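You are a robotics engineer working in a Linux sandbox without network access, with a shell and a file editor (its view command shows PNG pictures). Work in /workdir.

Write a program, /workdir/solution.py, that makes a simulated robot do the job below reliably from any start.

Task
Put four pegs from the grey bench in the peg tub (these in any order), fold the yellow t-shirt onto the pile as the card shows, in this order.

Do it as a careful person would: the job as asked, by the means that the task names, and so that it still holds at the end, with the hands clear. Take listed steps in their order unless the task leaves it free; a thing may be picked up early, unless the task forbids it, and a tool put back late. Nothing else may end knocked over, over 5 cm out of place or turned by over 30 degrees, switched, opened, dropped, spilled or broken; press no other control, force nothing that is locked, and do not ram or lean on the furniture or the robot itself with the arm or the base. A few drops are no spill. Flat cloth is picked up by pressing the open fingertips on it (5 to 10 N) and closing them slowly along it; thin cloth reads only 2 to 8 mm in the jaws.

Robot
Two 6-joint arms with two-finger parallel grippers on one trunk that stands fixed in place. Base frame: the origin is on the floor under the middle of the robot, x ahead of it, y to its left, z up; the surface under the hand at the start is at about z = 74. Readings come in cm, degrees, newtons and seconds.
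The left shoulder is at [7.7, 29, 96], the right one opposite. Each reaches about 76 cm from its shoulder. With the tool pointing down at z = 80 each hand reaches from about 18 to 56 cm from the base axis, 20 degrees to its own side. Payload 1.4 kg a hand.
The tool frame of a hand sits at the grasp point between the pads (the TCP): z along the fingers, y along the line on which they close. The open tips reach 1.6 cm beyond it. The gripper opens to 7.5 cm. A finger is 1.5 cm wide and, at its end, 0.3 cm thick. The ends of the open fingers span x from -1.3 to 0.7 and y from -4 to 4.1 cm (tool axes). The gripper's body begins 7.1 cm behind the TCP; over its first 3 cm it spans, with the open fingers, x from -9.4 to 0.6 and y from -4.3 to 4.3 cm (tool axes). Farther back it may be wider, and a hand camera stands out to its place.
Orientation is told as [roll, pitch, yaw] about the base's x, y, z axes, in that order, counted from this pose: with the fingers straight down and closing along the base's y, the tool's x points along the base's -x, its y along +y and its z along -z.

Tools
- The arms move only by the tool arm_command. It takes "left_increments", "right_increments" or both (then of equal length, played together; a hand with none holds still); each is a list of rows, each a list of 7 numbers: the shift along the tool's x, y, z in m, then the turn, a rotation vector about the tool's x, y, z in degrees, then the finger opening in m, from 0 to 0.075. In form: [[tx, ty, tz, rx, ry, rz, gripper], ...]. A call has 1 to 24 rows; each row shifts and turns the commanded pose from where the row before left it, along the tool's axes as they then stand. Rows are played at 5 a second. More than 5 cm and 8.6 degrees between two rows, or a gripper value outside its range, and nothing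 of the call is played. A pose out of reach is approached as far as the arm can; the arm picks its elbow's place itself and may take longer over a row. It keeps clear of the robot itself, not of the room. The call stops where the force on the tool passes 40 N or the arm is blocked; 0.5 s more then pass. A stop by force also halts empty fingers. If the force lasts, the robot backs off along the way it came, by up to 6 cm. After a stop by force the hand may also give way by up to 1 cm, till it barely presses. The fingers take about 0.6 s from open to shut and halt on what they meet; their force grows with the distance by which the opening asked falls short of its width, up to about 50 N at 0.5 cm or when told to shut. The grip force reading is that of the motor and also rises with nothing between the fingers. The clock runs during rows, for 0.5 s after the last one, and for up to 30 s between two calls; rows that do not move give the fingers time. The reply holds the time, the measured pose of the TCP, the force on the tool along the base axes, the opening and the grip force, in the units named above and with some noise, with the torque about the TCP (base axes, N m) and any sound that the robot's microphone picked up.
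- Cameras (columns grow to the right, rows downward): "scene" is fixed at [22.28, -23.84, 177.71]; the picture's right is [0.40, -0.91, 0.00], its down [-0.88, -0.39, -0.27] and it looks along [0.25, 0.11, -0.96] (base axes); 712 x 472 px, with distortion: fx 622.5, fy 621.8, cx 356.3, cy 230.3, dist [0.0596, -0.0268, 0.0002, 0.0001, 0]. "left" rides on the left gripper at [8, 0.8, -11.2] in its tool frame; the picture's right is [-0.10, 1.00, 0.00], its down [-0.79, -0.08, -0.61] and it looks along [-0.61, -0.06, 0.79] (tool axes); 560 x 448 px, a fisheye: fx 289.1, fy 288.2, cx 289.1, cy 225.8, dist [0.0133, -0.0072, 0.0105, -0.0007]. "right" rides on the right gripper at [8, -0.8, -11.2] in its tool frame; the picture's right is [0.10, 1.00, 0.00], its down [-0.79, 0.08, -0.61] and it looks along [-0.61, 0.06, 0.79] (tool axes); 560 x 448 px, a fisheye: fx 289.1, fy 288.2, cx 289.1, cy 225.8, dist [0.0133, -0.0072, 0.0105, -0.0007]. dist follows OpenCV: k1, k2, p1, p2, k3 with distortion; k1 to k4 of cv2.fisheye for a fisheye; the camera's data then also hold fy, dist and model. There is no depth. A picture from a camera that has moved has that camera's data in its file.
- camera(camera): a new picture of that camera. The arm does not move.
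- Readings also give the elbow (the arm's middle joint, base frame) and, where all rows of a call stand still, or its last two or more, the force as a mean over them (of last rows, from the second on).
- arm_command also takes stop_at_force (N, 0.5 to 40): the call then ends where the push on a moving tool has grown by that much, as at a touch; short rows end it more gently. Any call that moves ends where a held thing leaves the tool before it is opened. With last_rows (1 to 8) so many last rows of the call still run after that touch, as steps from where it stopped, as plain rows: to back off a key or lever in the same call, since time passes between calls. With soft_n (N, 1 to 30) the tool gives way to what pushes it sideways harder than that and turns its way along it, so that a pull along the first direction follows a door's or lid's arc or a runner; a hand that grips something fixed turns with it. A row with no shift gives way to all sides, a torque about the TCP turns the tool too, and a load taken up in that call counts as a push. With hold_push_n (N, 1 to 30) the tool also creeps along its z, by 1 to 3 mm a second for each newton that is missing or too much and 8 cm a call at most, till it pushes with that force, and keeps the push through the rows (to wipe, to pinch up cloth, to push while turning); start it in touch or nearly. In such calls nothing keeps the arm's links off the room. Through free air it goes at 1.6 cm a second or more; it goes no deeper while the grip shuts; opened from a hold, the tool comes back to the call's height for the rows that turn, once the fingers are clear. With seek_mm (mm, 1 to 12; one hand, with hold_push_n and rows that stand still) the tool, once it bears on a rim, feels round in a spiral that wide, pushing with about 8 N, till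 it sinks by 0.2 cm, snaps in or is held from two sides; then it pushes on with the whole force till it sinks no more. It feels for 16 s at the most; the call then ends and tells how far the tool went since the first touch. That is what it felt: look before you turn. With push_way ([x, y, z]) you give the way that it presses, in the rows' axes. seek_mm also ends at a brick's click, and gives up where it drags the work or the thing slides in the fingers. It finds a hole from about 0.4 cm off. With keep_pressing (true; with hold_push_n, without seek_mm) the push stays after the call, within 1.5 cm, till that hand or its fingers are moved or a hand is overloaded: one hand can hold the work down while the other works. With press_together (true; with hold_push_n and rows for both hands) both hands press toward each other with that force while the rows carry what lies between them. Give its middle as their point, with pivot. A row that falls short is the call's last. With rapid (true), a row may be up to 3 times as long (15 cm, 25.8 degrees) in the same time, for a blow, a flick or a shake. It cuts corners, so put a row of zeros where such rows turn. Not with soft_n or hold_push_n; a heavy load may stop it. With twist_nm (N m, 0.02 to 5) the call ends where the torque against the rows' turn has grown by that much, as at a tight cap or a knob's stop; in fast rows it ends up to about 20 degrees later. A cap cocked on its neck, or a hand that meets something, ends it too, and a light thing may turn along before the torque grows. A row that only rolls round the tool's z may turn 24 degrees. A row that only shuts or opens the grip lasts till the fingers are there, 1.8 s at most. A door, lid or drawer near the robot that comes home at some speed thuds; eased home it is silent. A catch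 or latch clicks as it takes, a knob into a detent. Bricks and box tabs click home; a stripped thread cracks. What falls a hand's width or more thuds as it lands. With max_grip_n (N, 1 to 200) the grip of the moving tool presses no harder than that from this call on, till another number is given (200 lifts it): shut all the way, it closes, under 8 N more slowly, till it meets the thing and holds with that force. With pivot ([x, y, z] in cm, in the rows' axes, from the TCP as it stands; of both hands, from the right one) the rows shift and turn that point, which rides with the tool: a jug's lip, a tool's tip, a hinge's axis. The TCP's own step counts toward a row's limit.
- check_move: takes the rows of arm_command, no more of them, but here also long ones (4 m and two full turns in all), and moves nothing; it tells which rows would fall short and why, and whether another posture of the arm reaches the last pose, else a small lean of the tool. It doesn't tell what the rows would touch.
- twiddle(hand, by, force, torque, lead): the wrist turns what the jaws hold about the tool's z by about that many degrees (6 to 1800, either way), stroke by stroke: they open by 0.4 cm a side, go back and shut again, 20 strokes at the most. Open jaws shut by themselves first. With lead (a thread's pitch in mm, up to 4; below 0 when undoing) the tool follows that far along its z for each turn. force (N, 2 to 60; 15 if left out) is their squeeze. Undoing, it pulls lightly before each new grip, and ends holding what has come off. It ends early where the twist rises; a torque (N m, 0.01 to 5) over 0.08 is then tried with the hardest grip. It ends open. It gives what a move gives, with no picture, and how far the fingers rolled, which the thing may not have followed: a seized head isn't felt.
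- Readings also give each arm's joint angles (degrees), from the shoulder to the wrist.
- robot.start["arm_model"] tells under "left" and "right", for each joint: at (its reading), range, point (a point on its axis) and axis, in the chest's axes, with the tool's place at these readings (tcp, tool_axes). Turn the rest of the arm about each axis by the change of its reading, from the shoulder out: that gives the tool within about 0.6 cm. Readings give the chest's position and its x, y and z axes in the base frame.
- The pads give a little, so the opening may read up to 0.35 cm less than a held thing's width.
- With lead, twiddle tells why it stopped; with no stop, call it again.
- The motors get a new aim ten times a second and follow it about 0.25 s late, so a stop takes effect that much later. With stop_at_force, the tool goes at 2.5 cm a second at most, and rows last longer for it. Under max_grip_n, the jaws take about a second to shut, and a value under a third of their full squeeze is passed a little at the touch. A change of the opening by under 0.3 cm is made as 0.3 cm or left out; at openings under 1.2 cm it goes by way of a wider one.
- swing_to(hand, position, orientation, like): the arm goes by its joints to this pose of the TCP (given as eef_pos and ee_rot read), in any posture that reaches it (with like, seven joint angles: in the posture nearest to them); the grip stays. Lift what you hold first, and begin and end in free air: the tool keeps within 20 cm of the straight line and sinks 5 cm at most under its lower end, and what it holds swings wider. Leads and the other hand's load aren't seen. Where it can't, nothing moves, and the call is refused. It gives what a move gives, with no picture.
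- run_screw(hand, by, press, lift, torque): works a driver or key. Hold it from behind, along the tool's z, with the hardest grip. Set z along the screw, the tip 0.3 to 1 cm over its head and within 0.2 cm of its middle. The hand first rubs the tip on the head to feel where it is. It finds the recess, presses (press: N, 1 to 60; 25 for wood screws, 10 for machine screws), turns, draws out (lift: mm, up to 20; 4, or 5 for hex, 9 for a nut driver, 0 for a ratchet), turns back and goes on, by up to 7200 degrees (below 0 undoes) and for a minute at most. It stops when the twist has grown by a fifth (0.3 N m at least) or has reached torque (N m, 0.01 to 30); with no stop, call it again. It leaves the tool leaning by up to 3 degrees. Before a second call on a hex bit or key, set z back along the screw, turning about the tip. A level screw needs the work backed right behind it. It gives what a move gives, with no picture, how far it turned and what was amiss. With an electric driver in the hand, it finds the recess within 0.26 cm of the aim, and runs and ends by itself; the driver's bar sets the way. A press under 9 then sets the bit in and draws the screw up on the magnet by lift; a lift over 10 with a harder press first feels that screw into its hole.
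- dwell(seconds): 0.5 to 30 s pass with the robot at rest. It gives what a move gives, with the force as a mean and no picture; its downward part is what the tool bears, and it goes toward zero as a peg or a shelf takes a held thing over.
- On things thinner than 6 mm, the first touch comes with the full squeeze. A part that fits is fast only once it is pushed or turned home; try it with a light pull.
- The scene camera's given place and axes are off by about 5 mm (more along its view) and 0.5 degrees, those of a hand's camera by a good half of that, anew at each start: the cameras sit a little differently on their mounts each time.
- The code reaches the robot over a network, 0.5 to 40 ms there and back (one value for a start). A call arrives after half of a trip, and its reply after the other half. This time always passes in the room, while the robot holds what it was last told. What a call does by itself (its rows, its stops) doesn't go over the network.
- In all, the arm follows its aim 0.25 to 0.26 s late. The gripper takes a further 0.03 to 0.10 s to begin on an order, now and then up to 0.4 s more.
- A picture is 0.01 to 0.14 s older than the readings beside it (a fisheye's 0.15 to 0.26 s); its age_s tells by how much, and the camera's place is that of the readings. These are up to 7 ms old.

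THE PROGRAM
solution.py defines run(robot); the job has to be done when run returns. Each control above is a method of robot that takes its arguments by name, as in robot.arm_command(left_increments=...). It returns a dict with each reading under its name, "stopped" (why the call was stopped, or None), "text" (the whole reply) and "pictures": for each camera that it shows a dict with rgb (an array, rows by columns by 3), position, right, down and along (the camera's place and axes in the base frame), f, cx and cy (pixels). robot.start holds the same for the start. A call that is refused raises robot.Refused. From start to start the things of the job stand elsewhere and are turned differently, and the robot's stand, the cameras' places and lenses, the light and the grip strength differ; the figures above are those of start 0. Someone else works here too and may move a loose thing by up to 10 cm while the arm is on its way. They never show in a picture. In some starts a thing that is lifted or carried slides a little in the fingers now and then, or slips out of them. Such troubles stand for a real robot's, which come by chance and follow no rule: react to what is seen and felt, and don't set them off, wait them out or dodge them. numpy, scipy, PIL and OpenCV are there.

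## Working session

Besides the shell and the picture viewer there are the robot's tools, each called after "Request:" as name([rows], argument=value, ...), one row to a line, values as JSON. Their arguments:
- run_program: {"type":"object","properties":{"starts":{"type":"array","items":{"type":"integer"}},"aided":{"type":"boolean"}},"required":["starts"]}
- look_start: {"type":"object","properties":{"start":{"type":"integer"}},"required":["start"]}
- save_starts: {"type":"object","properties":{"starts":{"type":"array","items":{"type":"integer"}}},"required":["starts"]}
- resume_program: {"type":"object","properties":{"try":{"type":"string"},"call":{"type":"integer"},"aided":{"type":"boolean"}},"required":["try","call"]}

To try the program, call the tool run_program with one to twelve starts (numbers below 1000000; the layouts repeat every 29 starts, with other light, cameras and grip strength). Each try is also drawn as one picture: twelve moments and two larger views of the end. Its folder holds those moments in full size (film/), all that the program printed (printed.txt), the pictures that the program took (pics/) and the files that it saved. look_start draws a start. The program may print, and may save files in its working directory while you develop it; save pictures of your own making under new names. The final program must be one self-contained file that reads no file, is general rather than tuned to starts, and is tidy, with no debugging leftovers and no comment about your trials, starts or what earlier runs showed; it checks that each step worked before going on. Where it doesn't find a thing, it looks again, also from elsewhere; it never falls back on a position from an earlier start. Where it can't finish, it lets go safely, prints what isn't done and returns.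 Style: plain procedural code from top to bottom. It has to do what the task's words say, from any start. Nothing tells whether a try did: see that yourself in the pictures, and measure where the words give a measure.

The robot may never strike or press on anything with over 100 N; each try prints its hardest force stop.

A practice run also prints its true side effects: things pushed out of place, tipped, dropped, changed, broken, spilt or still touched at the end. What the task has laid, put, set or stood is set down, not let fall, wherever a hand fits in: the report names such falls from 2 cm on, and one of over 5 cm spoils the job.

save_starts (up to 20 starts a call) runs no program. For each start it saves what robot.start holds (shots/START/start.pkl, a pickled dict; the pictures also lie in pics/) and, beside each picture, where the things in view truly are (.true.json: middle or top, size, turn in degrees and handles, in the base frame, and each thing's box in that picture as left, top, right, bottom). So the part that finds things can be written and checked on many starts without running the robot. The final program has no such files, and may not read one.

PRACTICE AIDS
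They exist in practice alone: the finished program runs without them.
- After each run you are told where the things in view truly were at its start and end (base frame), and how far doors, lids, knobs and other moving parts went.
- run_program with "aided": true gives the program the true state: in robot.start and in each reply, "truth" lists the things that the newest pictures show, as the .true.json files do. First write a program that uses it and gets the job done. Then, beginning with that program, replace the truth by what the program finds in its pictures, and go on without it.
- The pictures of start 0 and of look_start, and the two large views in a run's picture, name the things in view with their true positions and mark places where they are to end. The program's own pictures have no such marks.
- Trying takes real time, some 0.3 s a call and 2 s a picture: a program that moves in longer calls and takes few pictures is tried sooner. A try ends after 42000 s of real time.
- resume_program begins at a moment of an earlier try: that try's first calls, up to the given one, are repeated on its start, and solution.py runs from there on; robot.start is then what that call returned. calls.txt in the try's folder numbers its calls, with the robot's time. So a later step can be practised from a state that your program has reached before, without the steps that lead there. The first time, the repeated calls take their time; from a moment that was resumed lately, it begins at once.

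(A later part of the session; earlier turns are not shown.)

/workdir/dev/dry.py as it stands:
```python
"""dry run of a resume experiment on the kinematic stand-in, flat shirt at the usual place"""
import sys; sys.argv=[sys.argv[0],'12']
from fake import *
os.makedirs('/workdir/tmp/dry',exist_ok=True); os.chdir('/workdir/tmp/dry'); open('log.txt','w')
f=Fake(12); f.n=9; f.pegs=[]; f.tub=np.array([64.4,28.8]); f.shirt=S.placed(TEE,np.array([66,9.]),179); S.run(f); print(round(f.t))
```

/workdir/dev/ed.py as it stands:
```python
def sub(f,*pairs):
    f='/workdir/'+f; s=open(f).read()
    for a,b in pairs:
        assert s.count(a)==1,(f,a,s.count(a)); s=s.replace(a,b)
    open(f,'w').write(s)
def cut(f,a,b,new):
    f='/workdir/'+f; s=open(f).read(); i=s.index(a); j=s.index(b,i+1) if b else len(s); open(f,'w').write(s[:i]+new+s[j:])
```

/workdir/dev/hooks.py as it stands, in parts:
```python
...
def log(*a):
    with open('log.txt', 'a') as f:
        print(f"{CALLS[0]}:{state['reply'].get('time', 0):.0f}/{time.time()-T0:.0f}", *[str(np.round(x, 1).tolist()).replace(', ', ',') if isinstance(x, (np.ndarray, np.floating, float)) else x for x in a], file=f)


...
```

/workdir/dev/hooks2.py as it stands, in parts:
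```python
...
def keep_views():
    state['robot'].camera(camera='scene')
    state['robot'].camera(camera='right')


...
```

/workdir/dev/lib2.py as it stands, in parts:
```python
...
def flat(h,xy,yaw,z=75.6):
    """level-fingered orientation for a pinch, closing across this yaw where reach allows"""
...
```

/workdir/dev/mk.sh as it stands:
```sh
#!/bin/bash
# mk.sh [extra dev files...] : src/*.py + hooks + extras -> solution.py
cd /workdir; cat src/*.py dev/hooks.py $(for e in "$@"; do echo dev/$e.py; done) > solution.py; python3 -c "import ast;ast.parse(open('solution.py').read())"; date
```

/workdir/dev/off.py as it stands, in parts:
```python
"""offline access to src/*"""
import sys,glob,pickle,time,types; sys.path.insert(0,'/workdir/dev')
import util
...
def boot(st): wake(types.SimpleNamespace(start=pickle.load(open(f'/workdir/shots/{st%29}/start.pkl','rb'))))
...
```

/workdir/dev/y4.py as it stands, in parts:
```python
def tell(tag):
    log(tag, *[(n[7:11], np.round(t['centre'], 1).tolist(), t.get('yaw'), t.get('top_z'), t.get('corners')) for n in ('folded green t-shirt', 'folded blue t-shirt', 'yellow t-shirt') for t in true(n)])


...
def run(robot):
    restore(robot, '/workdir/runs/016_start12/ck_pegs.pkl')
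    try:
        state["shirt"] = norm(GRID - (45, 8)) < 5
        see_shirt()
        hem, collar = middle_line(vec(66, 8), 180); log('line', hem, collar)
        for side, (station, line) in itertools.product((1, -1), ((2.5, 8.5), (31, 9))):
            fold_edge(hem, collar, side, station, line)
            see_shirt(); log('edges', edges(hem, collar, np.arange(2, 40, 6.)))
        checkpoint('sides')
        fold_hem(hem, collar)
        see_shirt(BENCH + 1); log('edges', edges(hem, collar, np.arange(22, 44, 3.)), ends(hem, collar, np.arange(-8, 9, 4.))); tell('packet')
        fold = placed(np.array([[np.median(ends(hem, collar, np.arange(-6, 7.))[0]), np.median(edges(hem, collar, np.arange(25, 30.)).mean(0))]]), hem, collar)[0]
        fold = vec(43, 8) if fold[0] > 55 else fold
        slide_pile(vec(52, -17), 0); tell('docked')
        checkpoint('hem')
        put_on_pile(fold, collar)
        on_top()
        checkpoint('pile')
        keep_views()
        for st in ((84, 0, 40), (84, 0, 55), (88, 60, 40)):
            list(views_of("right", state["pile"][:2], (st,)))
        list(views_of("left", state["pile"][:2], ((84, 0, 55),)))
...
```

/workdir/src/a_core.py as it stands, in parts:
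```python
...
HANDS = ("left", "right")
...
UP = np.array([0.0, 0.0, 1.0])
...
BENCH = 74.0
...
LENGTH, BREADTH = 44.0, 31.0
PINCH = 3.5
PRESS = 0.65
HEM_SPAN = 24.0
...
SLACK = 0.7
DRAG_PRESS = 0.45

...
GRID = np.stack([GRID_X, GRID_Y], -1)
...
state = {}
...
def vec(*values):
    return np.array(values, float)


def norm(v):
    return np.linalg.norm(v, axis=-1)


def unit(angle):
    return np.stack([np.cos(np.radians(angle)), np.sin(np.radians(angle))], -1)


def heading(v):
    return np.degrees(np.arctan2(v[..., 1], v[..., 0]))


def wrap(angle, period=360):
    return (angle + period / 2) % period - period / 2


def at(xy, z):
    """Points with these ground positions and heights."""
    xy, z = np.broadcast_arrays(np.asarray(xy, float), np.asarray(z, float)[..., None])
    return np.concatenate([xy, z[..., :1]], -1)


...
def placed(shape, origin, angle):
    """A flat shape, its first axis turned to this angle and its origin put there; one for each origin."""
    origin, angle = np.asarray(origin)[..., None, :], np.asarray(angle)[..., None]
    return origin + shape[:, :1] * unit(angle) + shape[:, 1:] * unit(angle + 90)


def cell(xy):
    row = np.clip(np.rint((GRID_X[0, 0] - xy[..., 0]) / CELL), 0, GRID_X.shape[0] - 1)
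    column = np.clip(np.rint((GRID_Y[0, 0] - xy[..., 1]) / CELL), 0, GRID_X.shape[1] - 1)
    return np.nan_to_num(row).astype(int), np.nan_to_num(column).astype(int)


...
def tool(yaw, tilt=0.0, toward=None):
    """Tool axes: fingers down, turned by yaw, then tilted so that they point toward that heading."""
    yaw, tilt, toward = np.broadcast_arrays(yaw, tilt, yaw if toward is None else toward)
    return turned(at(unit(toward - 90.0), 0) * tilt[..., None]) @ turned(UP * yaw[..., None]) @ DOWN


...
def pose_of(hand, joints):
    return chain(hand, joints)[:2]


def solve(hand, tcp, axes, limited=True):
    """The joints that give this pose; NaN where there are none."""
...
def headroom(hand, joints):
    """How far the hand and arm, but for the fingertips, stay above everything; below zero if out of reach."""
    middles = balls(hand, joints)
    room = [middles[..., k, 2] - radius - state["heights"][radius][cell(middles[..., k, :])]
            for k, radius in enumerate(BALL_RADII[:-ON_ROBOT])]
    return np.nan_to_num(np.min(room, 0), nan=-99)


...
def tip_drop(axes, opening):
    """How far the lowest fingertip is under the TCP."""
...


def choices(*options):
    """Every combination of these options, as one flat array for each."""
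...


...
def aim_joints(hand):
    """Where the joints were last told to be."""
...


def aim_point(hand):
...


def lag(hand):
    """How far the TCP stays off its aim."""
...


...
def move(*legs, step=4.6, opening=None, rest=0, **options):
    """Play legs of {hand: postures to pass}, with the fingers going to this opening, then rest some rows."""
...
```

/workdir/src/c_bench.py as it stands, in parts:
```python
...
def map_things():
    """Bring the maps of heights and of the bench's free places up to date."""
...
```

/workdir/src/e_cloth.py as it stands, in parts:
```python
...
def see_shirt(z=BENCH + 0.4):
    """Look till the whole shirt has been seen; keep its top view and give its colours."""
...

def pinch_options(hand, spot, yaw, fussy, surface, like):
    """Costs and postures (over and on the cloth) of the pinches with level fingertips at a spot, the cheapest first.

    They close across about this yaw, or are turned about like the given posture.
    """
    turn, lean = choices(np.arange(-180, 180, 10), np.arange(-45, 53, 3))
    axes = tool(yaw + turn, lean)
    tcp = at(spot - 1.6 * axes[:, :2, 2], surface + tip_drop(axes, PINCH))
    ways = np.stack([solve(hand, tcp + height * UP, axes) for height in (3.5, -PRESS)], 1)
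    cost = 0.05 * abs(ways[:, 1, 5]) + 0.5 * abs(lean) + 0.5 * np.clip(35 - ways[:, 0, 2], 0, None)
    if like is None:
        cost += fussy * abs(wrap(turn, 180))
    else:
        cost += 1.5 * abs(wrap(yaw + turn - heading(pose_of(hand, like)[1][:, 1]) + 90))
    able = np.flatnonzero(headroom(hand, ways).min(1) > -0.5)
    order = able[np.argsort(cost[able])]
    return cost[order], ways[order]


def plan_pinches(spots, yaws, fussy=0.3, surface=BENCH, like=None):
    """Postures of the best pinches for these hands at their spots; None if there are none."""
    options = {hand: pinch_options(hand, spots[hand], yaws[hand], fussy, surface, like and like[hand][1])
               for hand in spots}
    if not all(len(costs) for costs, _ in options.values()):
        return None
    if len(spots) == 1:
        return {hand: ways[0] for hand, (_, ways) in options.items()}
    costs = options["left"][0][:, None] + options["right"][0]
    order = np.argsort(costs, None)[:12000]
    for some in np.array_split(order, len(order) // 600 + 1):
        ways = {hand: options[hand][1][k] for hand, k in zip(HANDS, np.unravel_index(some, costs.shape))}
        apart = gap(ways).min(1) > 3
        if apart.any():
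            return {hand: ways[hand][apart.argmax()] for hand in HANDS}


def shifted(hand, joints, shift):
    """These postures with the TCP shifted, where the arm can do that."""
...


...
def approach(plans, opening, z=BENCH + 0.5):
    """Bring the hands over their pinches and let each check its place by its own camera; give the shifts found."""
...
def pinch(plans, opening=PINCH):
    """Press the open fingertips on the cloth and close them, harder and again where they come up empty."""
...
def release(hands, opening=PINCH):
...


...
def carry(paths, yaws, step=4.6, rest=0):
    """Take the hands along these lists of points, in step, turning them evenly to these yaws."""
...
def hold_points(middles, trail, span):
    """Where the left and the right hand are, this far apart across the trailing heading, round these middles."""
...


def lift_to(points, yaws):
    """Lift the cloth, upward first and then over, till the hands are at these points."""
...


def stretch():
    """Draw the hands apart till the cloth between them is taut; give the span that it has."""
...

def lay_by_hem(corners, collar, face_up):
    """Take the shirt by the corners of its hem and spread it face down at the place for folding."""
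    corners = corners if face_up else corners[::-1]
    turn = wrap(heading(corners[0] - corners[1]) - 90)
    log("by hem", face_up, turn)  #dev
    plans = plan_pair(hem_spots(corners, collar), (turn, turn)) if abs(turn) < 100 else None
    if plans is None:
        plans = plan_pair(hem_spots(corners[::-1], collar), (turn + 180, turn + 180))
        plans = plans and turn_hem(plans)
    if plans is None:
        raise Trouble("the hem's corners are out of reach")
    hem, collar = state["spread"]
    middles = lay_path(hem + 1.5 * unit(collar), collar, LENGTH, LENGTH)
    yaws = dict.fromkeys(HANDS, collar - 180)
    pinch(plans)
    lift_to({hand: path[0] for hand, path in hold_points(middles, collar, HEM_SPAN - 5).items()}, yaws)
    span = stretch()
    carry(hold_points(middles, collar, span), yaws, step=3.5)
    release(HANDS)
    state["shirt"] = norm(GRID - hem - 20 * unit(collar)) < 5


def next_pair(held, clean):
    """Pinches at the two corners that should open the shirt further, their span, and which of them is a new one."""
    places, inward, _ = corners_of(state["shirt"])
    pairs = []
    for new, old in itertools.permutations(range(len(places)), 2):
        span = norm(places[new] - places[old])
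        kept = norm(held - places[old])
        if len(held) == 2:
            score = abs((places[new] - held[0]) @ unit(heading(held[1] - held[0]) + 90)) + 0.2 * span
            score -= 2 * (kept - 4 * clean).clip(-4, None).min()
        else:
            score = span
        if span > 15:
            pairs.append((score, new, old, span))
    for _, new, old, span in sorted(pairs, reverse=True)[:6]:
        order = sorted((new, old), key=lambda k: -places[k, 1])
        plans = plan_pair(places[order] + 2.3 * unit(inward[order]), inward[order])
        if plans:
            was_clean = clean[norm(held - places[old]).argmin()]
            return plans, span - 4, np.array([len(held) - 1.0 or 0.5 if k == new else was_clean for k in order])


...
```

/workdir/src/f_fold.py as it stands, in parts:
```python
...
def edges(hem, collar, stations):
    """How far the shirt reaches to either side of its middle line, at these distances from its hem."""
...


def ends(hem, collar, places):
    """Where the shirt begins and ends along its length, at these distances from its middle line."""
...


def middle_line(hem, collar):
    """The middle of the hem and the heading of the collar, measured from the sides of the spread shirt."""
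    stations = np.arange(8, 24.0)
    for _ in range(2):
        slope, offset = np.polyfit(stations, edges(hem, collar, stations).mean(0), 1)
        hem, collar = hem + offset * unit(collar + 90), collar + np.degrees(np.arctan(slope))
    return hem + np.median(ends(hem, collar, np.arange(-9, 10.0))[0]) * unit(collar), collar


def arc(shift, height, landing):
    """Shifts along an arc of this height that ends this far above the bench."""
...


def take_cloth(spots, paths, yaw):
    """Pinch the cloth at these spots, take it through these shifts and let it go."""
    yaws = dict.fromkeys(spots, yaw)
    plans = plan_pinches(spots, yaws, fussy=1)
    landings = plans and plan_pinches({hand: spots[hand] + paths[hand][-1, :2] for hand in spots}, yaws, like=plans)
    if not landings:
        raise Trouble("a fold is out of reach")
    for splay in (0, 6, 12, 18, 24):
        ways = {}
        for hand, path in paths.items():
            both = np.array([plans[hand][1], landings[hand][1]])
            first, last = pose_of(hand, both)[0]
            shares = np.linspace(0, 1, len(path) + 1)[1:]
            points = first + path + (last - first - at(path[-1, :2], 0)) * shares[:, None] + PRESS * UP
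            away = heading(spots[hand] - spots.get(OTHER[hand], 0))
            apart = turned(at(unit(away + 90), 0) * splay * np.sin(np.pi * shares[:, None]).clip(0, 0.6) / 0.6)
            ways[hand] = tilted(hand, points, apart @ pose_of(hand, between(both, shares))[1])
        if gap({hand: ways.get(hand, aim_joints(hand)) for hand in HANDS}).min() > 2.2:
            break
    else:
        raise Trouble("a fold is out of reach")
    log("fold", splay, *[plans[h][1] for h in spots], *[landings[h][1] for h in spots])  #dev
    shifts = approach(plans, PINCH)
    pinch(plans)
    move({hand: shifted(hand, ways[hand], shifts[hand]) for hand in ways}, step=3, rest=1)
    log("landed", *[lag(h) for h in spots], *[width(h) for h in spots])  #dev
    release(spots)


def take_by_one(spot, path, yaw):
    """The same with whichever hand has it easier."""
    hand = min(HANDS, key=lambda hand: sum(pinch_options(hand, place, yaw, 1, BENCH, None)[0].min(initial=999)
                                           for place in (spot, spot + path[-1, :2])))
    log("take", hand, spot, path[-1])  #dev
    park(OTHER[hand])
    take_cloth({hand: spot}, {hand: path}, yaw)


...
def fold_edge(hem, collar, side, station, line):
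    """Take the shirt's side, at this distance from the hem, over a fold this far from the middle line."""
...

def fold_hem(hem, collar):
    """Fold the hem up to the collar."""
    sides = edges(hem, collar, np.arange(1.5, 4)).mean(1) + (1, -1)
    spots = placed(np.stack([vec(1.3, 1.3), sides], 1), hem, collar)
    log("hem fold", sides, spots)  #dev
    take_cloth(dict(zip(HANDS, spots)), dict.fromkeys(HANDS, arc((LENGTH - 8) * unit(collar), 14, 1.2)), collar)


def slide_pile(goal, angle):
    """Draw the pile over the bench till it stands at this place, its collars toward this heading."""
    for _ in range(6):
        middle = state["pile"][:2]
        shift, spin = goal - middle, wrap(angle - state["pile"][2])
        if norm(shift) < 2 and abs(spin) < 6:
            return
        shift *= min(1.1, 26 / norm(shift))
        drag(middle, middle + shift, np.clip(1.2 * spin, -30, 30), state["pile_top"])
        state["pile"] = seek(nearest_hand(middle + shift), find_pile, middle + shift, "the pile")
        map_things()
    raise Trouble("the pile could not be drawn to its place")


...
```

View /workdir/tmp/s.png

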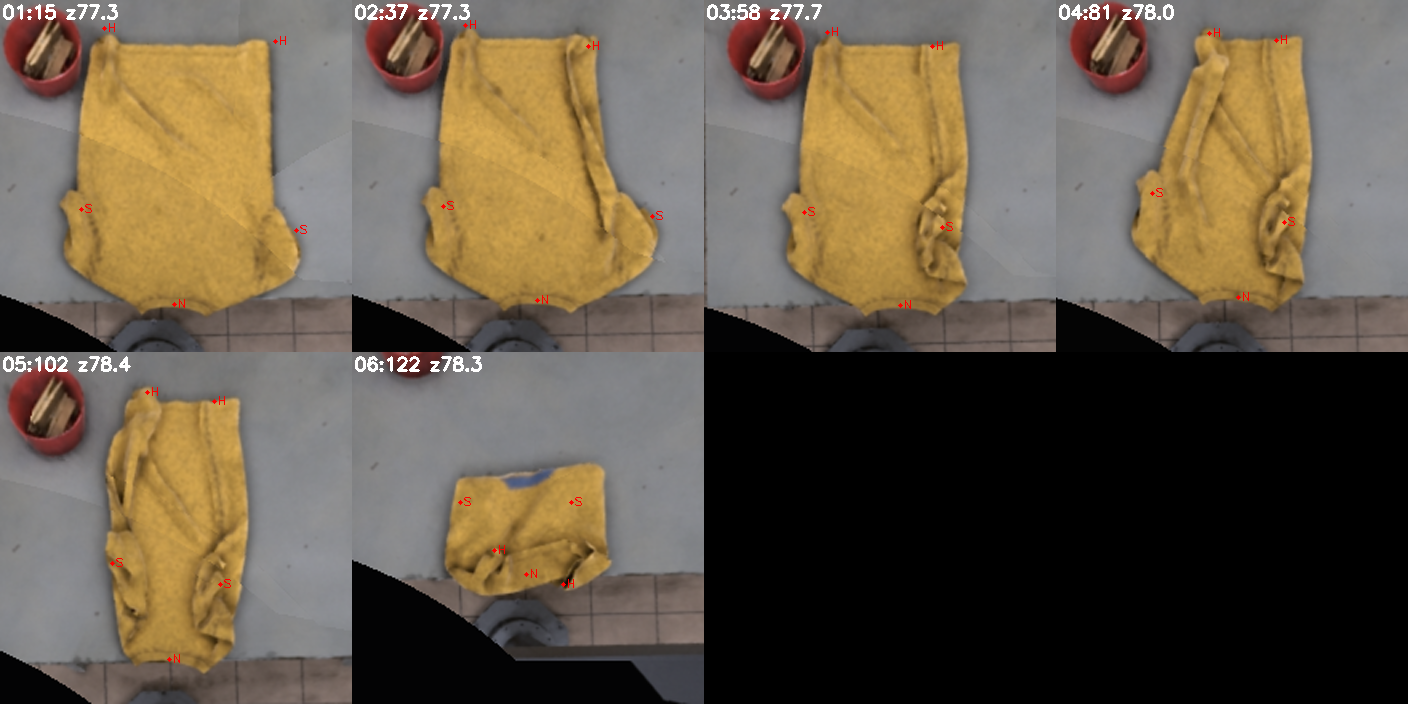

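View /workdir/runs/025_start12/film.png

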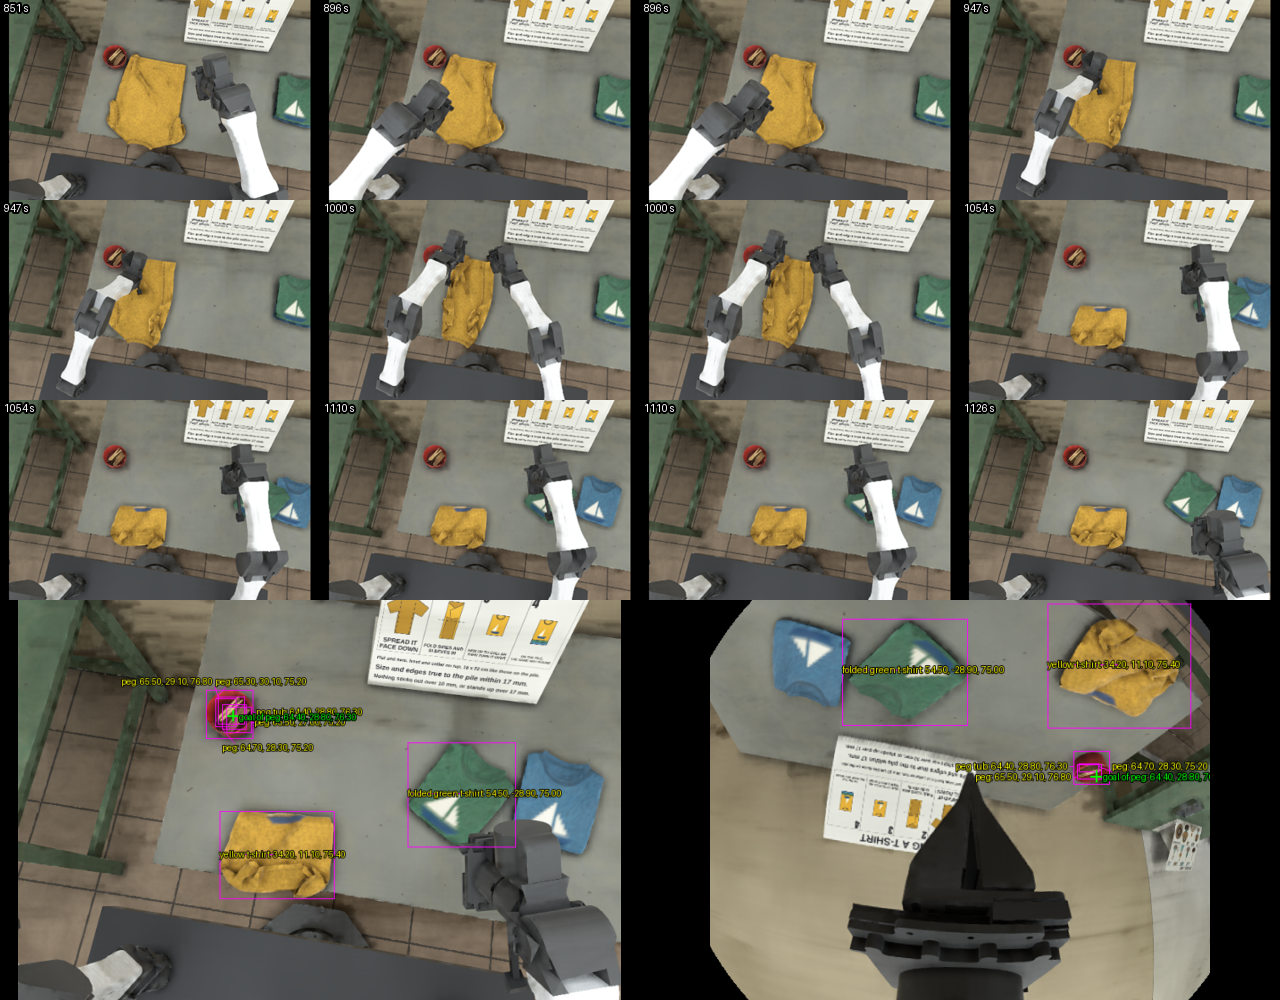

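```bash
cd /workdir && grep -A3 "packet" runs/025_start12/log.txt | cut -c1-200; grep "press\|dragged" runs/025_start12/log.txt | tail -22;  ls runs/025_start12/pics | tail -22; cat runs/025_start12/calls.txt | sed -n 850,862p
```

```text
122:1025/439 packet ('t-sh', [34.2, 11.1, 75.4], None, 78.3, [[43.0, 0.9, 76.3], [40.7, 21.9, 76.6], [25.8, 22.3, 75.4], [26.8, 0.0, 75.9]])
125:1035/444 press [-0.1,0.3,0.2]
126:1038/447 dragged right [57.8,-56.7] [54.0,-30.9] 2.6 [-0.1,0.0,-0.4]
130:1044/451 pile [55.6,-46.7] 150.5 22.3 18.1
21:888/29 press [0.3,-0.1,0.4]
42:911/70 press [0.6,-0.2,0.6]
63:940/157 press [0.1,0.1,0.2]
64:940/162 press [0.2,0.1,0.3]
65:942/167 press [0.3,0.1,0.6]
86:970/254 press [0.3,-0.2,0.4]
110:1005/350 press [0.1,0.1,0.3] [0.3,0.1,0.2]
111:1006/356 press [0.3,0.0,0.5] [0.5,0.2,0.6]
125:1035/444 press [-0.1,0.3,0.2]
126:1038/447 dragged right [57.8,-56.7] [54.0,-30.9] 2.6 [-0.1,0.0,-0.4]
132:1047/453 press [0.1,-0.1,0.4]
133:1050/456 dragged right [55.6,-46.7] [52.5,-20.9] 30.0 [0.3,0.0,0.0]
139:1057/461 press [0.1,0.2,0.0]
140:1058/462 press [0.1,0.1,0.2]
141:1061/466 dragged right [55.0,-40.6] [51.7,-14.8] 30.0 [0.0,0.3,-0.3]
150:1072/476 press [0.1,0.2,0.1]
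151:1074/478 dragged right [54.1,-30.7] [51.8,-15.6] 30.0 [0.1,0.4,0.1]
157:1081/484 press [-0.0,0.1,0.1]
158:1082/485 press [0.0,0.1,0.2]
159:1084/487 dragged right [54.0,-29.2] [51.8,-15.8] 30.0 [0.1,0.1,0.1]
177:1106/505 press [0.1,0.1,0.2]
178:1108/507 dragged right [52.3,-27.2] [52.0,-16.0] 30.0 [0.1,0.1,-0.0]
944_right.json
944_right.png
952_right.json
952_right.png
955_right.json
955_right.png
958_right.json
958_right.png
961_right.json
961_right.png
964_right.json
964_right.png
972_right.json
972_right.png
975_right.json
975_right.png
978_right.json
978_right.png
981_right.json
981_right.png
984_right.json
984_right.png
850 1025.3 s dwell
851 1025.3 s camera
852 1028.5 s arm_command
853 1033.5 s arm_command
854 1034.9 s arm_command
855 1038.2 s arm_command
856 1039.1 s arm_command
857 1042.4 s arm_command
858 1043.5 s dwell
859 1043.5 s camera
860 1045.3 s arm_command
861 1046.6 s arm_command
862 1050.2 s arm_command
```

```bash
cd /workdir && cat > dev/tr.py <<'E'
"""tr.py run start : true corners in each kept view"""
import sys,glob,pickle,zlib
for f in sorted(glob.glob(f'/workdir/runs/{sys.argv[1]}_start{sys.argv[2]}/top*.pkl')):
    im,m,t,call=pickle.loads(zlib.decompress(open(f,'rb').read())); print(f[-6:-4],call,t.get('own_corners'),t.get('neck'),t.get('top_z'))
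E
python3 dev/tr.py 025 12; python3 dev/tr.py 022 12 | tail -4; python3 dev/tr.py 021 12 | tail -5; ls runs/025_start12/pics | grep png | tr '\n' ' '
```

```text
01 15 [[68.5, 21.0, 74.4], [66.5, -5.8, 74.7], [36.9, -8.9, 74.1], [40.2, 24.6, 74.1]] [25.4, 9.9, 73.9] 77.3
02 37 [[68.5, 21.0, 74.5], [65.3, 1.8, 76.8], [38.8, -8.2, 74.1], [40.2, 24.6, 74.1]] [25.4, 9.8, 74.0] 77.3
03 58 [[68.5, 21.0, 74.4], [66.3, 4.4, 75.7], [38.0, 3.1, 76.4], [40.2, 24.6, 74.1]] [25.7, 9.5, 74.1] 77.7
04 81 [[67.4, 15.1, 74.2], [66.4, 4.6, 75.7], [38.0, 3.2, 76.4], [42.6, 24.0, 74.1]] [26.2, 10.5, 74.2] 78.0
05 102 [[68.0, 14.9, 74.2], [66.4, 4.6, 75.7], [38.0, 3.6, 76.4], [41.3, 20.4, 75.8]] [26.3, 11.4, 74.2] 78.4
06 122 [[29.9, 16.6, 75.8], [24.8, 5.7, 77.0], [37.6, 4.6, 76.2], [37.4, 21.8, 75.1]] [26.2, 11.4, 74.1] 78.3
09 212 [[65.1, 19.0, 74.9], [61.5, 3.1, 76.9], [33.5, 0.7, 76.3], [33.5, 11.4, 75.9]] [24.7, 8.3, 71.4] 77.5
10 237 [[63.0, 12.6, 76.5], [61.8, 4.4, 76.2], [33.8, 0.7, 76.2], [33.8, 11.6, 76.0]] [24.8, 8.3, 71.6] 78.0
11 256 [[26.2, 12.6, 64.6], [23.9, -3.8, 65.4], [32.1, 0.3, 75.2], [33.0, 11.5, 75.7]] [25.7, 8.4, 71.0] 78.4
12 278 [[63.2, -56.8, 78.3], [69.2, -61.6, 78.7], [67.9, -66.0, 77.9], [69.6, -53.0, 78.9]] [63.2, -53.4, 81.4] 83.9
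05 104 [[67.2, 23.3, 75.0], [64.1, 6.5, 75.3], [36.0, 5.0, 76.1], [39.0, 27.7, 74.1]] [25.1, 9.1, 73.0] 77.1
06 125 [[66.2, 23.7, 75.0], [64.0, 6.5, 75.3], [35.7, 5.9, 76.5], [37.3, 19.3, 75.6]] [25.1, 10.4, 72.8] 78.0
07 150 [[64.1, 16.5, 74.9], [64.0, 6.4, 75.3], [37.9, 6.7, 76.4], [44.4, 18.5, 75.8]] [28.9, 14.7, 74.2] 79.2
08 169 [[32.8, 14.2, 76.9], [23.4, 6.5, 73.1], [35.7, 7.5, 74.9], [38.1, 19.0, 77.7]] [29.1, 14.3, 74.2] 79.9
09 190 [[71.0, -55.6, 77.4], [66.7, -65.0, 78.3], [49.7, -60.0, 78.8], [67.5, -50.9, 79.4]] [60.1, -52.5, 79.8] 84.2
790_left.png 793_left.png 796_left.png 800_right.png 804_left.png 814_left.png 817_left.png 820_left.png 823_left.png 826_left.png 835_left.png 838_left.png 841_left.png 844_left.png 847_left.png 859_left.png 862_left.png 865_left.png 868_left.png 871_left.png 880_left.png 883_left.png 886_left.png 889_left.png 894_left.png 896_right.png 907_left.png 910_left.png 918_right.png 926_right.png 934_right.png 937_right.png 944_right.png 952_right.png 955_right.png 958_right.png 961_right.png 964_right.png 972_right.png 975_right.png 978_right.png 981_right.png 984_right.png 
```

```bash
cd /workdir
python3 - <<'E'
import sys; sys.path.insert(0,'dev')
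from ed import *
cut('src/e_cloth.py','def pinch_options','    if not all(len(costs)','''def pinch_options(hand, spot, yaw, fussy, period):
    """Costs and postures (over and on the cloth) of the pinches with level fingertips at a spot, the cheapest first.

    They close across about this yaw; with a period of 360 it also matters which finger is on which side.
    """
    turn, lean = choices(np.arange(-180, 180, 10), np.arange(-45, 53, 3))
    axes = tool(yaw + turn, lean)
    tcp = at(spot - 1.6 * axes[:, :2, 2], BENCH + tip_drop(axes, PINCH))
    ways = np.stack([solve(hand, tcp + height * UP, axes) for height in (3.5, -PRESS)], 1)
    cost = 0.05 * abs(ways[:, 1, 5]) + 0.5 * abs(lean) + 0.5 * np.clip(35 - ways[:, 0, 2], 0, None)
    cost += fussy * abs(wrap(turn, period))
    able = np.flatnonzero(headroom(hand, ways).min(1) > -0.5)
    order = able[np.argsort(cost[able])]
    return cost[order], ways[order]


def level_yaw(hand, joints):
    return heading(pose_of(hand, joints)[1][:, 1]) - 90


def plan_pinches(spots, yaws, fussy=0.3, period=180):
    """Postures of the best pinches for these hands at their spots; None if there are none."""
    options = {hand: pinch_options(hand, spots[hand], yaws[hand], fussy, period) for hand in spots}
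''')
sub('src/a_core.py',('DRAG_PRESS = 0.45','DRAG_PRESS = 1.0'))
cut('src/e_cloth.py','def lay_by_hem','def next_pair','''def smooth_out(yaw):
    """Set both pinches down and open them outward, so that the fingertips draw the pleats flat."""
    spots = {hand: aim_point(hand)[:2] + 1.6 * pose_of(hand, aim_joints(hand))[1][:2, 2] for hand in HANDS}
    landings = plan_pinches(spots, dict.fromkeys(HANDS, yaw), fussy=2, period=360)
    if landings:
        move({hand: [shifted(hand, landings[hand][1], 0.2 * UP)] for hand in HANDS}, step=2, rest=1)
        log("smooth", *[lag(hand) for hand in HANDS])  #dev
        apart = at(2.2 * unit(heading(spots["left"] - spots["right"])), 0)
        move({hand: [shifted(hand, aim_joints(hand), side * apart)] for hand, side in zip(HANDS, (1, -1))},
             step=0.8, opening=PINCH, rest=1)
    release(HANDS)


def lay_by_hem(plans):
    """Hang the shirt from these pinches at its hem, lower it before the bench, and draw it up over the edge."""
    hem, collar = state["spread"]
    brink = np.argmin(state["bench"][cell(hem + np.arange(60.0)[:, None] * unit(collar))])
    along, height = np.array([[brink + 4, 49], [brink + 4, 38], [brink + 4, 27], [brink + 3, 17], [brink - 3, 12],
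                              [brink * 0.65, 8], [brink * 0.35, 5], [1.5, 2.3]]).T
    middles = at(hem + along[:, None] * unit(collar), BENCH + height)
    yaws = dict.fromkeys(HANDS, collar - 180)
    approach(plans, PINCH)
    pinch(plans)
    lift_to({hand: path[0] for hand, path in hold_points(middles, collar, HEM_SPAN - 3).items()}, yaws)
    span = stretch()
    log("brink", brink, span)  #dev
    carry(hold_points(middles[:4], collar, span), yaws, step=3.5)
    keep_views()  #dev
    carry(hold_points(middles[4:], collar, span), yaws, step=3)
    smooth_out(collar - 180)
    state["shirt"] = norm(GRID - hem - 20 * unit(collar)) < 5


''')
cut('src/f_fold.py','def middle_line','def arc','''def middle_line(hem, collar, halves):
    """The middle of the hem and the heading of the collar, measured from the sides that are {side: this far out}."""
    stations = np.arange(8, 24.0 if min(halves.values()) > 12 else 34.0)
    for _ in range(2):
        sides = edges(hem, collar, stations)
        middles = np.mean([sides[int(side > 0)] - side * half for side, half in halves.items()], 0)
        slope, offset = np.polyfit(stations, middles, 1)
        hem, collar = hem + offset * unit(collar + 90), collar + np.degrees(np.arctan(slope))
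    return hem + np.median(ends(hem, collar, np.arange(-5, 6.0))[0]) * unit(collar), collar


''')
cut('src/f_fold.py','def take_cloth','    if not landings:','''def take_cloth(spots, paths, yaws, spins):
    """Pinch the cloth at these spots, take it through these shifts while the hands spin, and let it go."""
    plans = plan_pinches(spots, yaws, fussy=1)
    landings = plans and plan_pinches({hand: spots[hand] + paths[hand][-1, :2] for hand in spots},
                                      {hand: level_yaw(hand, plans[hand][1]) + spins[hand] for hand in spots}, 1.5, 360)
''')
sub('src/f_fold.py',('pinch_options(hand, place, yaw, 1, BENCH, None)','pinch_options(hand, place, yaw, 1, 180)'),
 ('take_cloth({hand: spot}, {hand: path}, yaw)','take_cloth({hand: spot}, {hand: path}, {hand: yaw}, {hand: 0})'),
 ('*[landings[h][1] for h in spots])','*[landings[h][1] for h in spots], *[level_yaw(h, w[h][1]) for w in (plans, landings) for h in spots])'),
 ('        shift *= min(1.1, 26 / norm(shift))','        shift *= min(1.1, 14 / norm(shift))'),
 ('''"the pile")
        map_things()''','''"the pile")
        tell("slid")  #dev
        map_things()'''))
cut('src/f_fold.py','def fold_hem','def slide_pile','''def fold_hem(hem, collar):
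    """Fold the hem up to the collar, by its corners, with the hands turning as the corners do."""
    sides = edges(hem, collar, np.arange(1.5, 4)).mean(1) + (1.4, -1.4)
    spots = placed(np.stack([ends(hem, collar, sides)[0].clip(-1.5, 2) + 1.4, sides], 1), hem, collar)
    log("hem fold", sides, spots)  #dev
    take_cloth(dict(zip(HANDS, spots)), dict.fromkeys(HANDS, arc((LENGTH - 8) * unit(collar), 16, 1.5)),
               dict(zip(HANDS, (collar + 135, collar - 135))), dict(zip(HANDS, (-70, 70))))


''')
sub('dev/y4.py',("""        hem, collar = middle_line(vec(66, 8), 180); log('line', hem, collar)
        for side, (station, line) in itertools.product((1, -1), ((2.5, 8.5), (31, 9))):
            fold_edge(hem, collar, side, station, line)
""","""        hem, collar = middle_line(vec(66, 8), 180, {1: 15.3, -1: 15.3}); log('line', hem, collar)
        state["spread"] = vec(66, 2), 180
        sides = edges(hem, collar, np.arange(1.5, 4)).mean(1) + (2.2, -2.2)
        spots = placed(np.stack([vec(1.3, 1.3), sides], 1), hem, collar)
        lay_by_hem(plan_pinches(dict(zip(HANDS, spots)), dict.fromkeys(HANDS, collar), fussy=1))
        see_shirt()
        hem, collar = middle_line(*state["spread"], {1: 15.3, -1: 15.3}); log('line', hem, collar)
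        log('edges', edges(hem, collar, np.arange(2, 40, 6.)))
        for side, station, line, halves in ((1, 2.5, 8, {1: 15.3, -1: 15.3}), (1, 32, 8.2, {-1: 15.3}), (-1, 2.5, 8, {1: 9.2}), (-1, 32, 8.2, {1: 9.2})):
            hem, collar = middle_line(hem, collar, halves); log('line', hem, collar)
            fold_edge(hem, collar, side, station, line)
"""),("        fold_hem(hem, collar)\n","        hem, collar = middle_line(hem, collar, {1: 9.2, -1: 9.2}); log('line', hem, collar)\n        fold_hem(hem, collar)\n"),
("vec(52, -17)","vec(49, -27)"),("vec(43, 8) if","vec(43, 2) if"))
E
dev/mk.sh hooks2 y4; cd dev && python3 dry.py; grep -v "press\|shifts\|edges\|span" ../tmp/dry/log.txt | cut -c1-220
```

```text
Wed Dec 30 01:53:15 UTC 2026
377
1:1/0 resync None
1:1/0 lag [0.0,0.0,0.0] [0.0,0.0,0.0]
15:18/2 seen 1 area 1305 0.2 80.5
15:18/2 line [63.3,10.9] 180.9
26:29/2 shut 0.3 0.3
29:35/3 brink 40 24.2
34:42/3 smooth [0.0,0.0,0.0] [0.0,0.0,0.0]
55:71/5 seen 2 area 1296 0.2 80.5
55:71/5 line [63.3,10.8] 180.7
55:71/5 line [63.3,10.9] 180.9
55:71/5 take left [61.0,-2.4] [-0.2,9.2,0.4]
55:71/5 fold 0 [-35.2,75.9,41.8,26.2,66.7,-28.5] [-25.2,71.0,47.3,34.3,77.3,-23.0] 0.9 0.9
63:79/5 shut 0.3
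64:81/5 landed [0.0,-0.0,-0.0] 0.3
82:98/7 seen 3 area 1294 0.2 80.5
82:98/7 line [63.3,9.8] 180.1
82:98/7 take left [31.3,-11.7] [-0.1,24.1,0.4]
83:102/7 fold 0 [-54.5,69.9,47.9,62.2,90.0,-54.6] [-30.7,35.6,115.3,29.1,90.0,-30.8] 0.1 0.1
90:110/7 shut 0.3
91:114/7 landed [-0.0,-0.0,0.0] 0.3
109:131/9 seen 4 area 1296 0.2 80.5
109:131/9 line [63.3,7.2] 190.6
109:131/9 take left [57.6,24.4] [3.2,-17.1,0.4]
110:134/9 fold 0 [-7.0,57.9,71.5,30.5,83.8,-16.5] [-25.5,72.7,43.5,38.8,72.9,-32.2] 10.6 10.6
117:142/9 shut 0.3
118:144/9 landed [0.0,0.0,0.0] 0.3
136:162/11 seen 5 area 1295 0.2 80.5
136:162/11 line [63.2,8.6] 194.4
136:162/11 take left [26.2,24.1] [7.4,-28.7,0.4]
137:165/11 fold 0 [-10.1,24.1,137.6,21.1,91.2,-24.4] [-46.4,56.1,75.6,48.4,90.0,-60.8] 14.4 14.4
143:171/11 shut 0.3
144:174/11 landed [-0.0,0.0,0.0] 0.3
162:192/13 seen 6 area 1296 0.2 80.5
162:192/13 checkpoint sides
162:192/13 line [63.2,11.3] 182.3
162:192/13 hem fold [-12.3,13.4] [[61.8,23.5],[62.3,-2.2]]
162:192/13 fold 0 [-14.6,77.1,36.1,63.1,78.6,108.5] [23.7,75.1,41.4,29.9,76.4,-19.5] [-30.5,14.0,152.5,14.7,92.8,112.2] [58.9,37.0,112.8,30.3,90.0,-58.4] -122.7 47.3 -142.7 -242.7
173:205/14 shut 0.3 0.3
174:210/14 landed [0.1,-1.7,-0.0] [-0.1,1.8,-0.0] 0.3 0.3
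192:238/15 seen 7 area 1233 0.2 80.5
192:238/15 packet ('t-sh', [53.2, -33.0, 76.2], None, 80.5, [[64.2, -31.2, 75.0], [49.2, -20.7, 74.5], [42.0, -33.3, 75.5], [52.4, -42.4, 75.6]])
197:249/15 dragged right [57.8,-56.7] [53.8,-43.2] 2.6 [0.0,0.0,1.2]
201:254/15 pile [55.1,-44.2] 169.5 22.9 18.6
201:254/15 slid ('t-sh', [53.2, -33.0, 76.2], None, 80.5, [[64.2, -31.2, 75.0], [49.2, -20.7, 74.5], [42.0, -33.3, 75.5], [52.4, -42.4, 75.6]])
205:260/15 dragged right [55.1,-44.2] [50.4,-31.0] 12.6 [0.0,0.0,1.0]
209:263/16 pile [51.0,-32.1] 180.0 22.8 18.5
209:263/16 slid ('t-sh', [53.2, -33.0, 76.2], None, 80.5, [[64.2, -31.2, 75.0], [49.2, -20.7, 74.5], [42.0, -33.3, 75.5], [52.4, -42.4, 75.6]])
213:267/16 dragged right [51.0,-32.1] [48.8,-26.5] 0.0 [0.0,-0.0,1.0]
217:270/16 pile [48.9,-27.0] 180.0 22.5 18.2
217:270/16 slid ('t-sh', [53.2, -33.0, 76.2], None, 80.5, [[64.2, -31.2, 75.0], [49.2, -20.7, 74.5], [42.0, -33.3, 75.5], [52.4, -42.4, 75.6]])
217:270/16 docked ('t-sh', [53.2, -33.0, 76.2], None, 80.5, [[64.2, -31.2, 75.0], [49.2, -20.7, 74.5], [42.0, -33.3, 75.5], [52.4, -42.4, 75.6]])
217:270/16 checkpoint hem
224:280/17 turn [-30.3,43.3,97.9,30.0,103.4,56.4] [18.8,47.2,104.1,20.1,63.3,108.6] [4.6,4.7,4.7,4.8,4.4,4.3,6.3,9.8] [9.2,5.6,4.4,4.3,4.3] [15.4,11.2,7.1,2.5,1.1] [16.6,11.2,6.4,1.6,0.2]
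227:283/17 shut 0.3 0.3
232:293/17 laid [-0.0,0.0,-0.0] [0.0,0.0,-0.0] 0.3 0.3
251:316/19 seen 8 area 1089 0.2 80.5
251:316/19 on pile ('t-sh', [53.2, -33.0, 76.2], None, 80.5, [[64.2, -31.2, 75.0], [49.2, -20.7, 74.5], [42.0, -33.3, 75.5], [52.4, -42.4, 75.6]])
251:316/19 box [42.4,8.1] 90.0 46.0 35.5 [48.9,-27.0,0.0,22.5,18.2]
251:316/19 checkpoint pile
274:351/19 dragged right [48.9,-27.0] [49.9,-39.0] 0 [0.0,-0.0,0.8]
293:377/21 seen 9 area 1152 0.2 80.5
293:377/21 on pile ('t-sh', [53.2, -33.0, 76.2], None, 80.5, [[64.2, -31.2, 75.0], [49.2, -20.7, 74.5], [42.0, -33.3, 75.5], [52.4, -42.4, 75.6]])
293:377/21 box [42.2,9.0] 98.7 45.8 38.0 [49.9,-38.0,0.0,22.5,18.2]
```

```bash
cd /workdir && python3 - <<'E'
import sys; sys.path.insert(0,'dev')
from ed import *
sub('src/e_cloth.py',('able = np.flatnonzero(headroom(hand, ways).min(1) > -0.5)','able = np.flatnonzero((headroom(hand, ways).min(1) > -0.5) & (fussy * abs(wrap(turn, period)) < 46))'))
E
cat > tmp/tw.py <<'E'
import sys; sys.path.insert(0,'/workdir/dev')
from off import *
boot(12)
saved = pickle.loads(zlib.decompress(open('/workdir/runs/016_start12/ck_pegs.pkl', 'rb').read()))
state.update({k: v for k, v in saved.items() if k not in ('aim', 'opening', 'kept', 'truth')}); state['card'] = state['card'].astype(float); state['heap'] = 0
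map_things()
state['shirt']=pickle.loads(zlib.decompress(open('/workdir/runs/025_start12/top01.pkl','rb').read()))[1]
hem, collar = middle_line(vec(66, 8), 180, {1: 15.3, -1: 15.3}); print(hem,collar)
sides = edges(hem, collar, np.arange(1.5, 4)).mean(1) + (2.2, -2.2)
spots = placed(np.stack([vec(1.3, 1.3), sides], 1), hem, collar); print(spots)
P=plan_pinches(dict(zip(HANDS, spots)), dict.fromkeys(HANDS, collar), fussy=1); print(P and [(np.round(P[h][1]),level_yaw(h,P[h][1])) for h in HANDS])
for y in (-3,2,7):
  sp={'left':vec(64.6,y+7),'right':vec(64.6,y-7)}
  P=plan_pinches(sp, {'left':-45,'right':45}, fussy=1); print(y,P and [(np.round(P[h][1]),level_yaw(h,P[h][1])) for h in HANDS])
  L=plan_pinches({h:sp[h]-(36,0) for h in sp}, {h:level_yaw(h,P[h][1])+s for h,s in zip(HANDS,(-70,70))},1.5,360); print('  land',L and [(np.round(L[h][1]),level_yaw(h,L[h][1])) for h in HANDS])
E
python3 tmp/tw.py
```

```text
[65.75477522  9.52431258] 178.53690435479902
[[64.74797815 21.02043384]
 [64.15390893 -2.23864738]]
[(array([-15.,  64.,  65.,  17.,  63., -35.]), np.float64(28.53690435479905)), (array([ 30.,  76.,  41.,  25., 110.,  24.]), np.float64(-1.4630956452009656))]
-3 [(array([-20.,  67.,  67.,  -2., 109.,  17.]), np.float64(-44.999999999999986)), (array([ 15.,  67.,  60.,  15.,  70., -23.]), np.float64(45.0))]
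  land [(array([-57.,  40., 108.,  34.,  87.,  58.]), np.float64(-115.00000000000001)), (array([ 28.,  28., 131.,  19.,  54., -86.]), np.float64(-245.0))]
2 [(array([-14.,  64.,  73.,  -4., 113.,  20.]), np.float64(-45.00000000000001)), (array([ 20.,  72.,  51.,  18.,  73., -19.]), np.float64(45.0))]
  land [(array([-52.,  34., 119.,  28.,  87.,  63.]), np.float64(-115.0)), (array([ 36.,  31., 126.,  15.,  55., -77.]), np.float64(-245.0))]
7 [(array([ -9.,  62.,  77.,  -4., 117.,  25.]), np.float64(-45.00000000000001)), (array([ 24.,  79.,  36.,  25.,  76., -16.]), np.float64(45.0))]
  land [(array([-46.,  28., 130.,  23.,  87.,  69.]), np.float64(-115.0)), (array([ 43.,  35., 119.,  14.,  56., -69.]), np.float64(-245.00000000000003))]
```

```bash
cd /workdir && dev/mk.sh hooks2 y4
```

```text
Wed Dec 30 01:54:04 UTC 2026
```

Request:
resume_program(try="016_start12", call=729, aided=true)

```text
start 12: the program ran to its end; ended at 1213 s after 235 calls; force stops 0; side effects: wash pile was pushed out of place; picture: runs/026_start12/film.png
truly, at the start (base frame, cm): peg middle [41.0, -2.9, 74.8], turned 29.0 degrees; peg tub middle [68.2, 3.5, 76.3], turned -162.0 degrees; peg middle [46.5, -10.3, 74.8], turned 172.0 degrees; peg middle [42.1, 7.0, 74.8], turned 8.0 degrees; peg middle [45.5, 14.6, 74.8], turned -25.0 degrees; yellow t-shirt middle [53.2, -33.0, 76.2], its own corners (two of the hem, then the upper outer ends) [[47.9, -34.6, 74.3], [53.7, -32.4, 74.2], [55.7, -39.5, 74.1], [50.3, -21.0, 74.2]], the middle of its top edge [58.2, -30.0, 74.2], 22% lying open
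truly, at the end (base frame, cm): peg middle [65.3, 30.1, 75.2], turned -31.0 degrees; peg tub middle [64.4, 28.8, 76.3], turned -168.0 degrees; peg middle [64.7, 28.3, 75.2], turned 153.0 degrees; peg middle [65.5, 29.1, 76.8], turned -32.0 degrees; peg middle [63.5, 27.0, 75.2], turned -26.0 degrees; yellow t-shirt middle [50.1, -35.6, 78.0], its own corners (two of the hem, then the upper outer ends) [[58.2, -23.2, 78.3], [56.4, -41.3, 75.7], [54.1, -42.7, 75.4], [57.5, -23.4, 79.1]], the middle of its top edge [60.8, -38.4, 75.1], 32% lying open; folded green t-shirt middle [49.7, -29.4, 77.1], turned -90.0 degrees; folded blue t-shirt middle [49.7, -30.4, 75.0], turned -93.0 degrees
```

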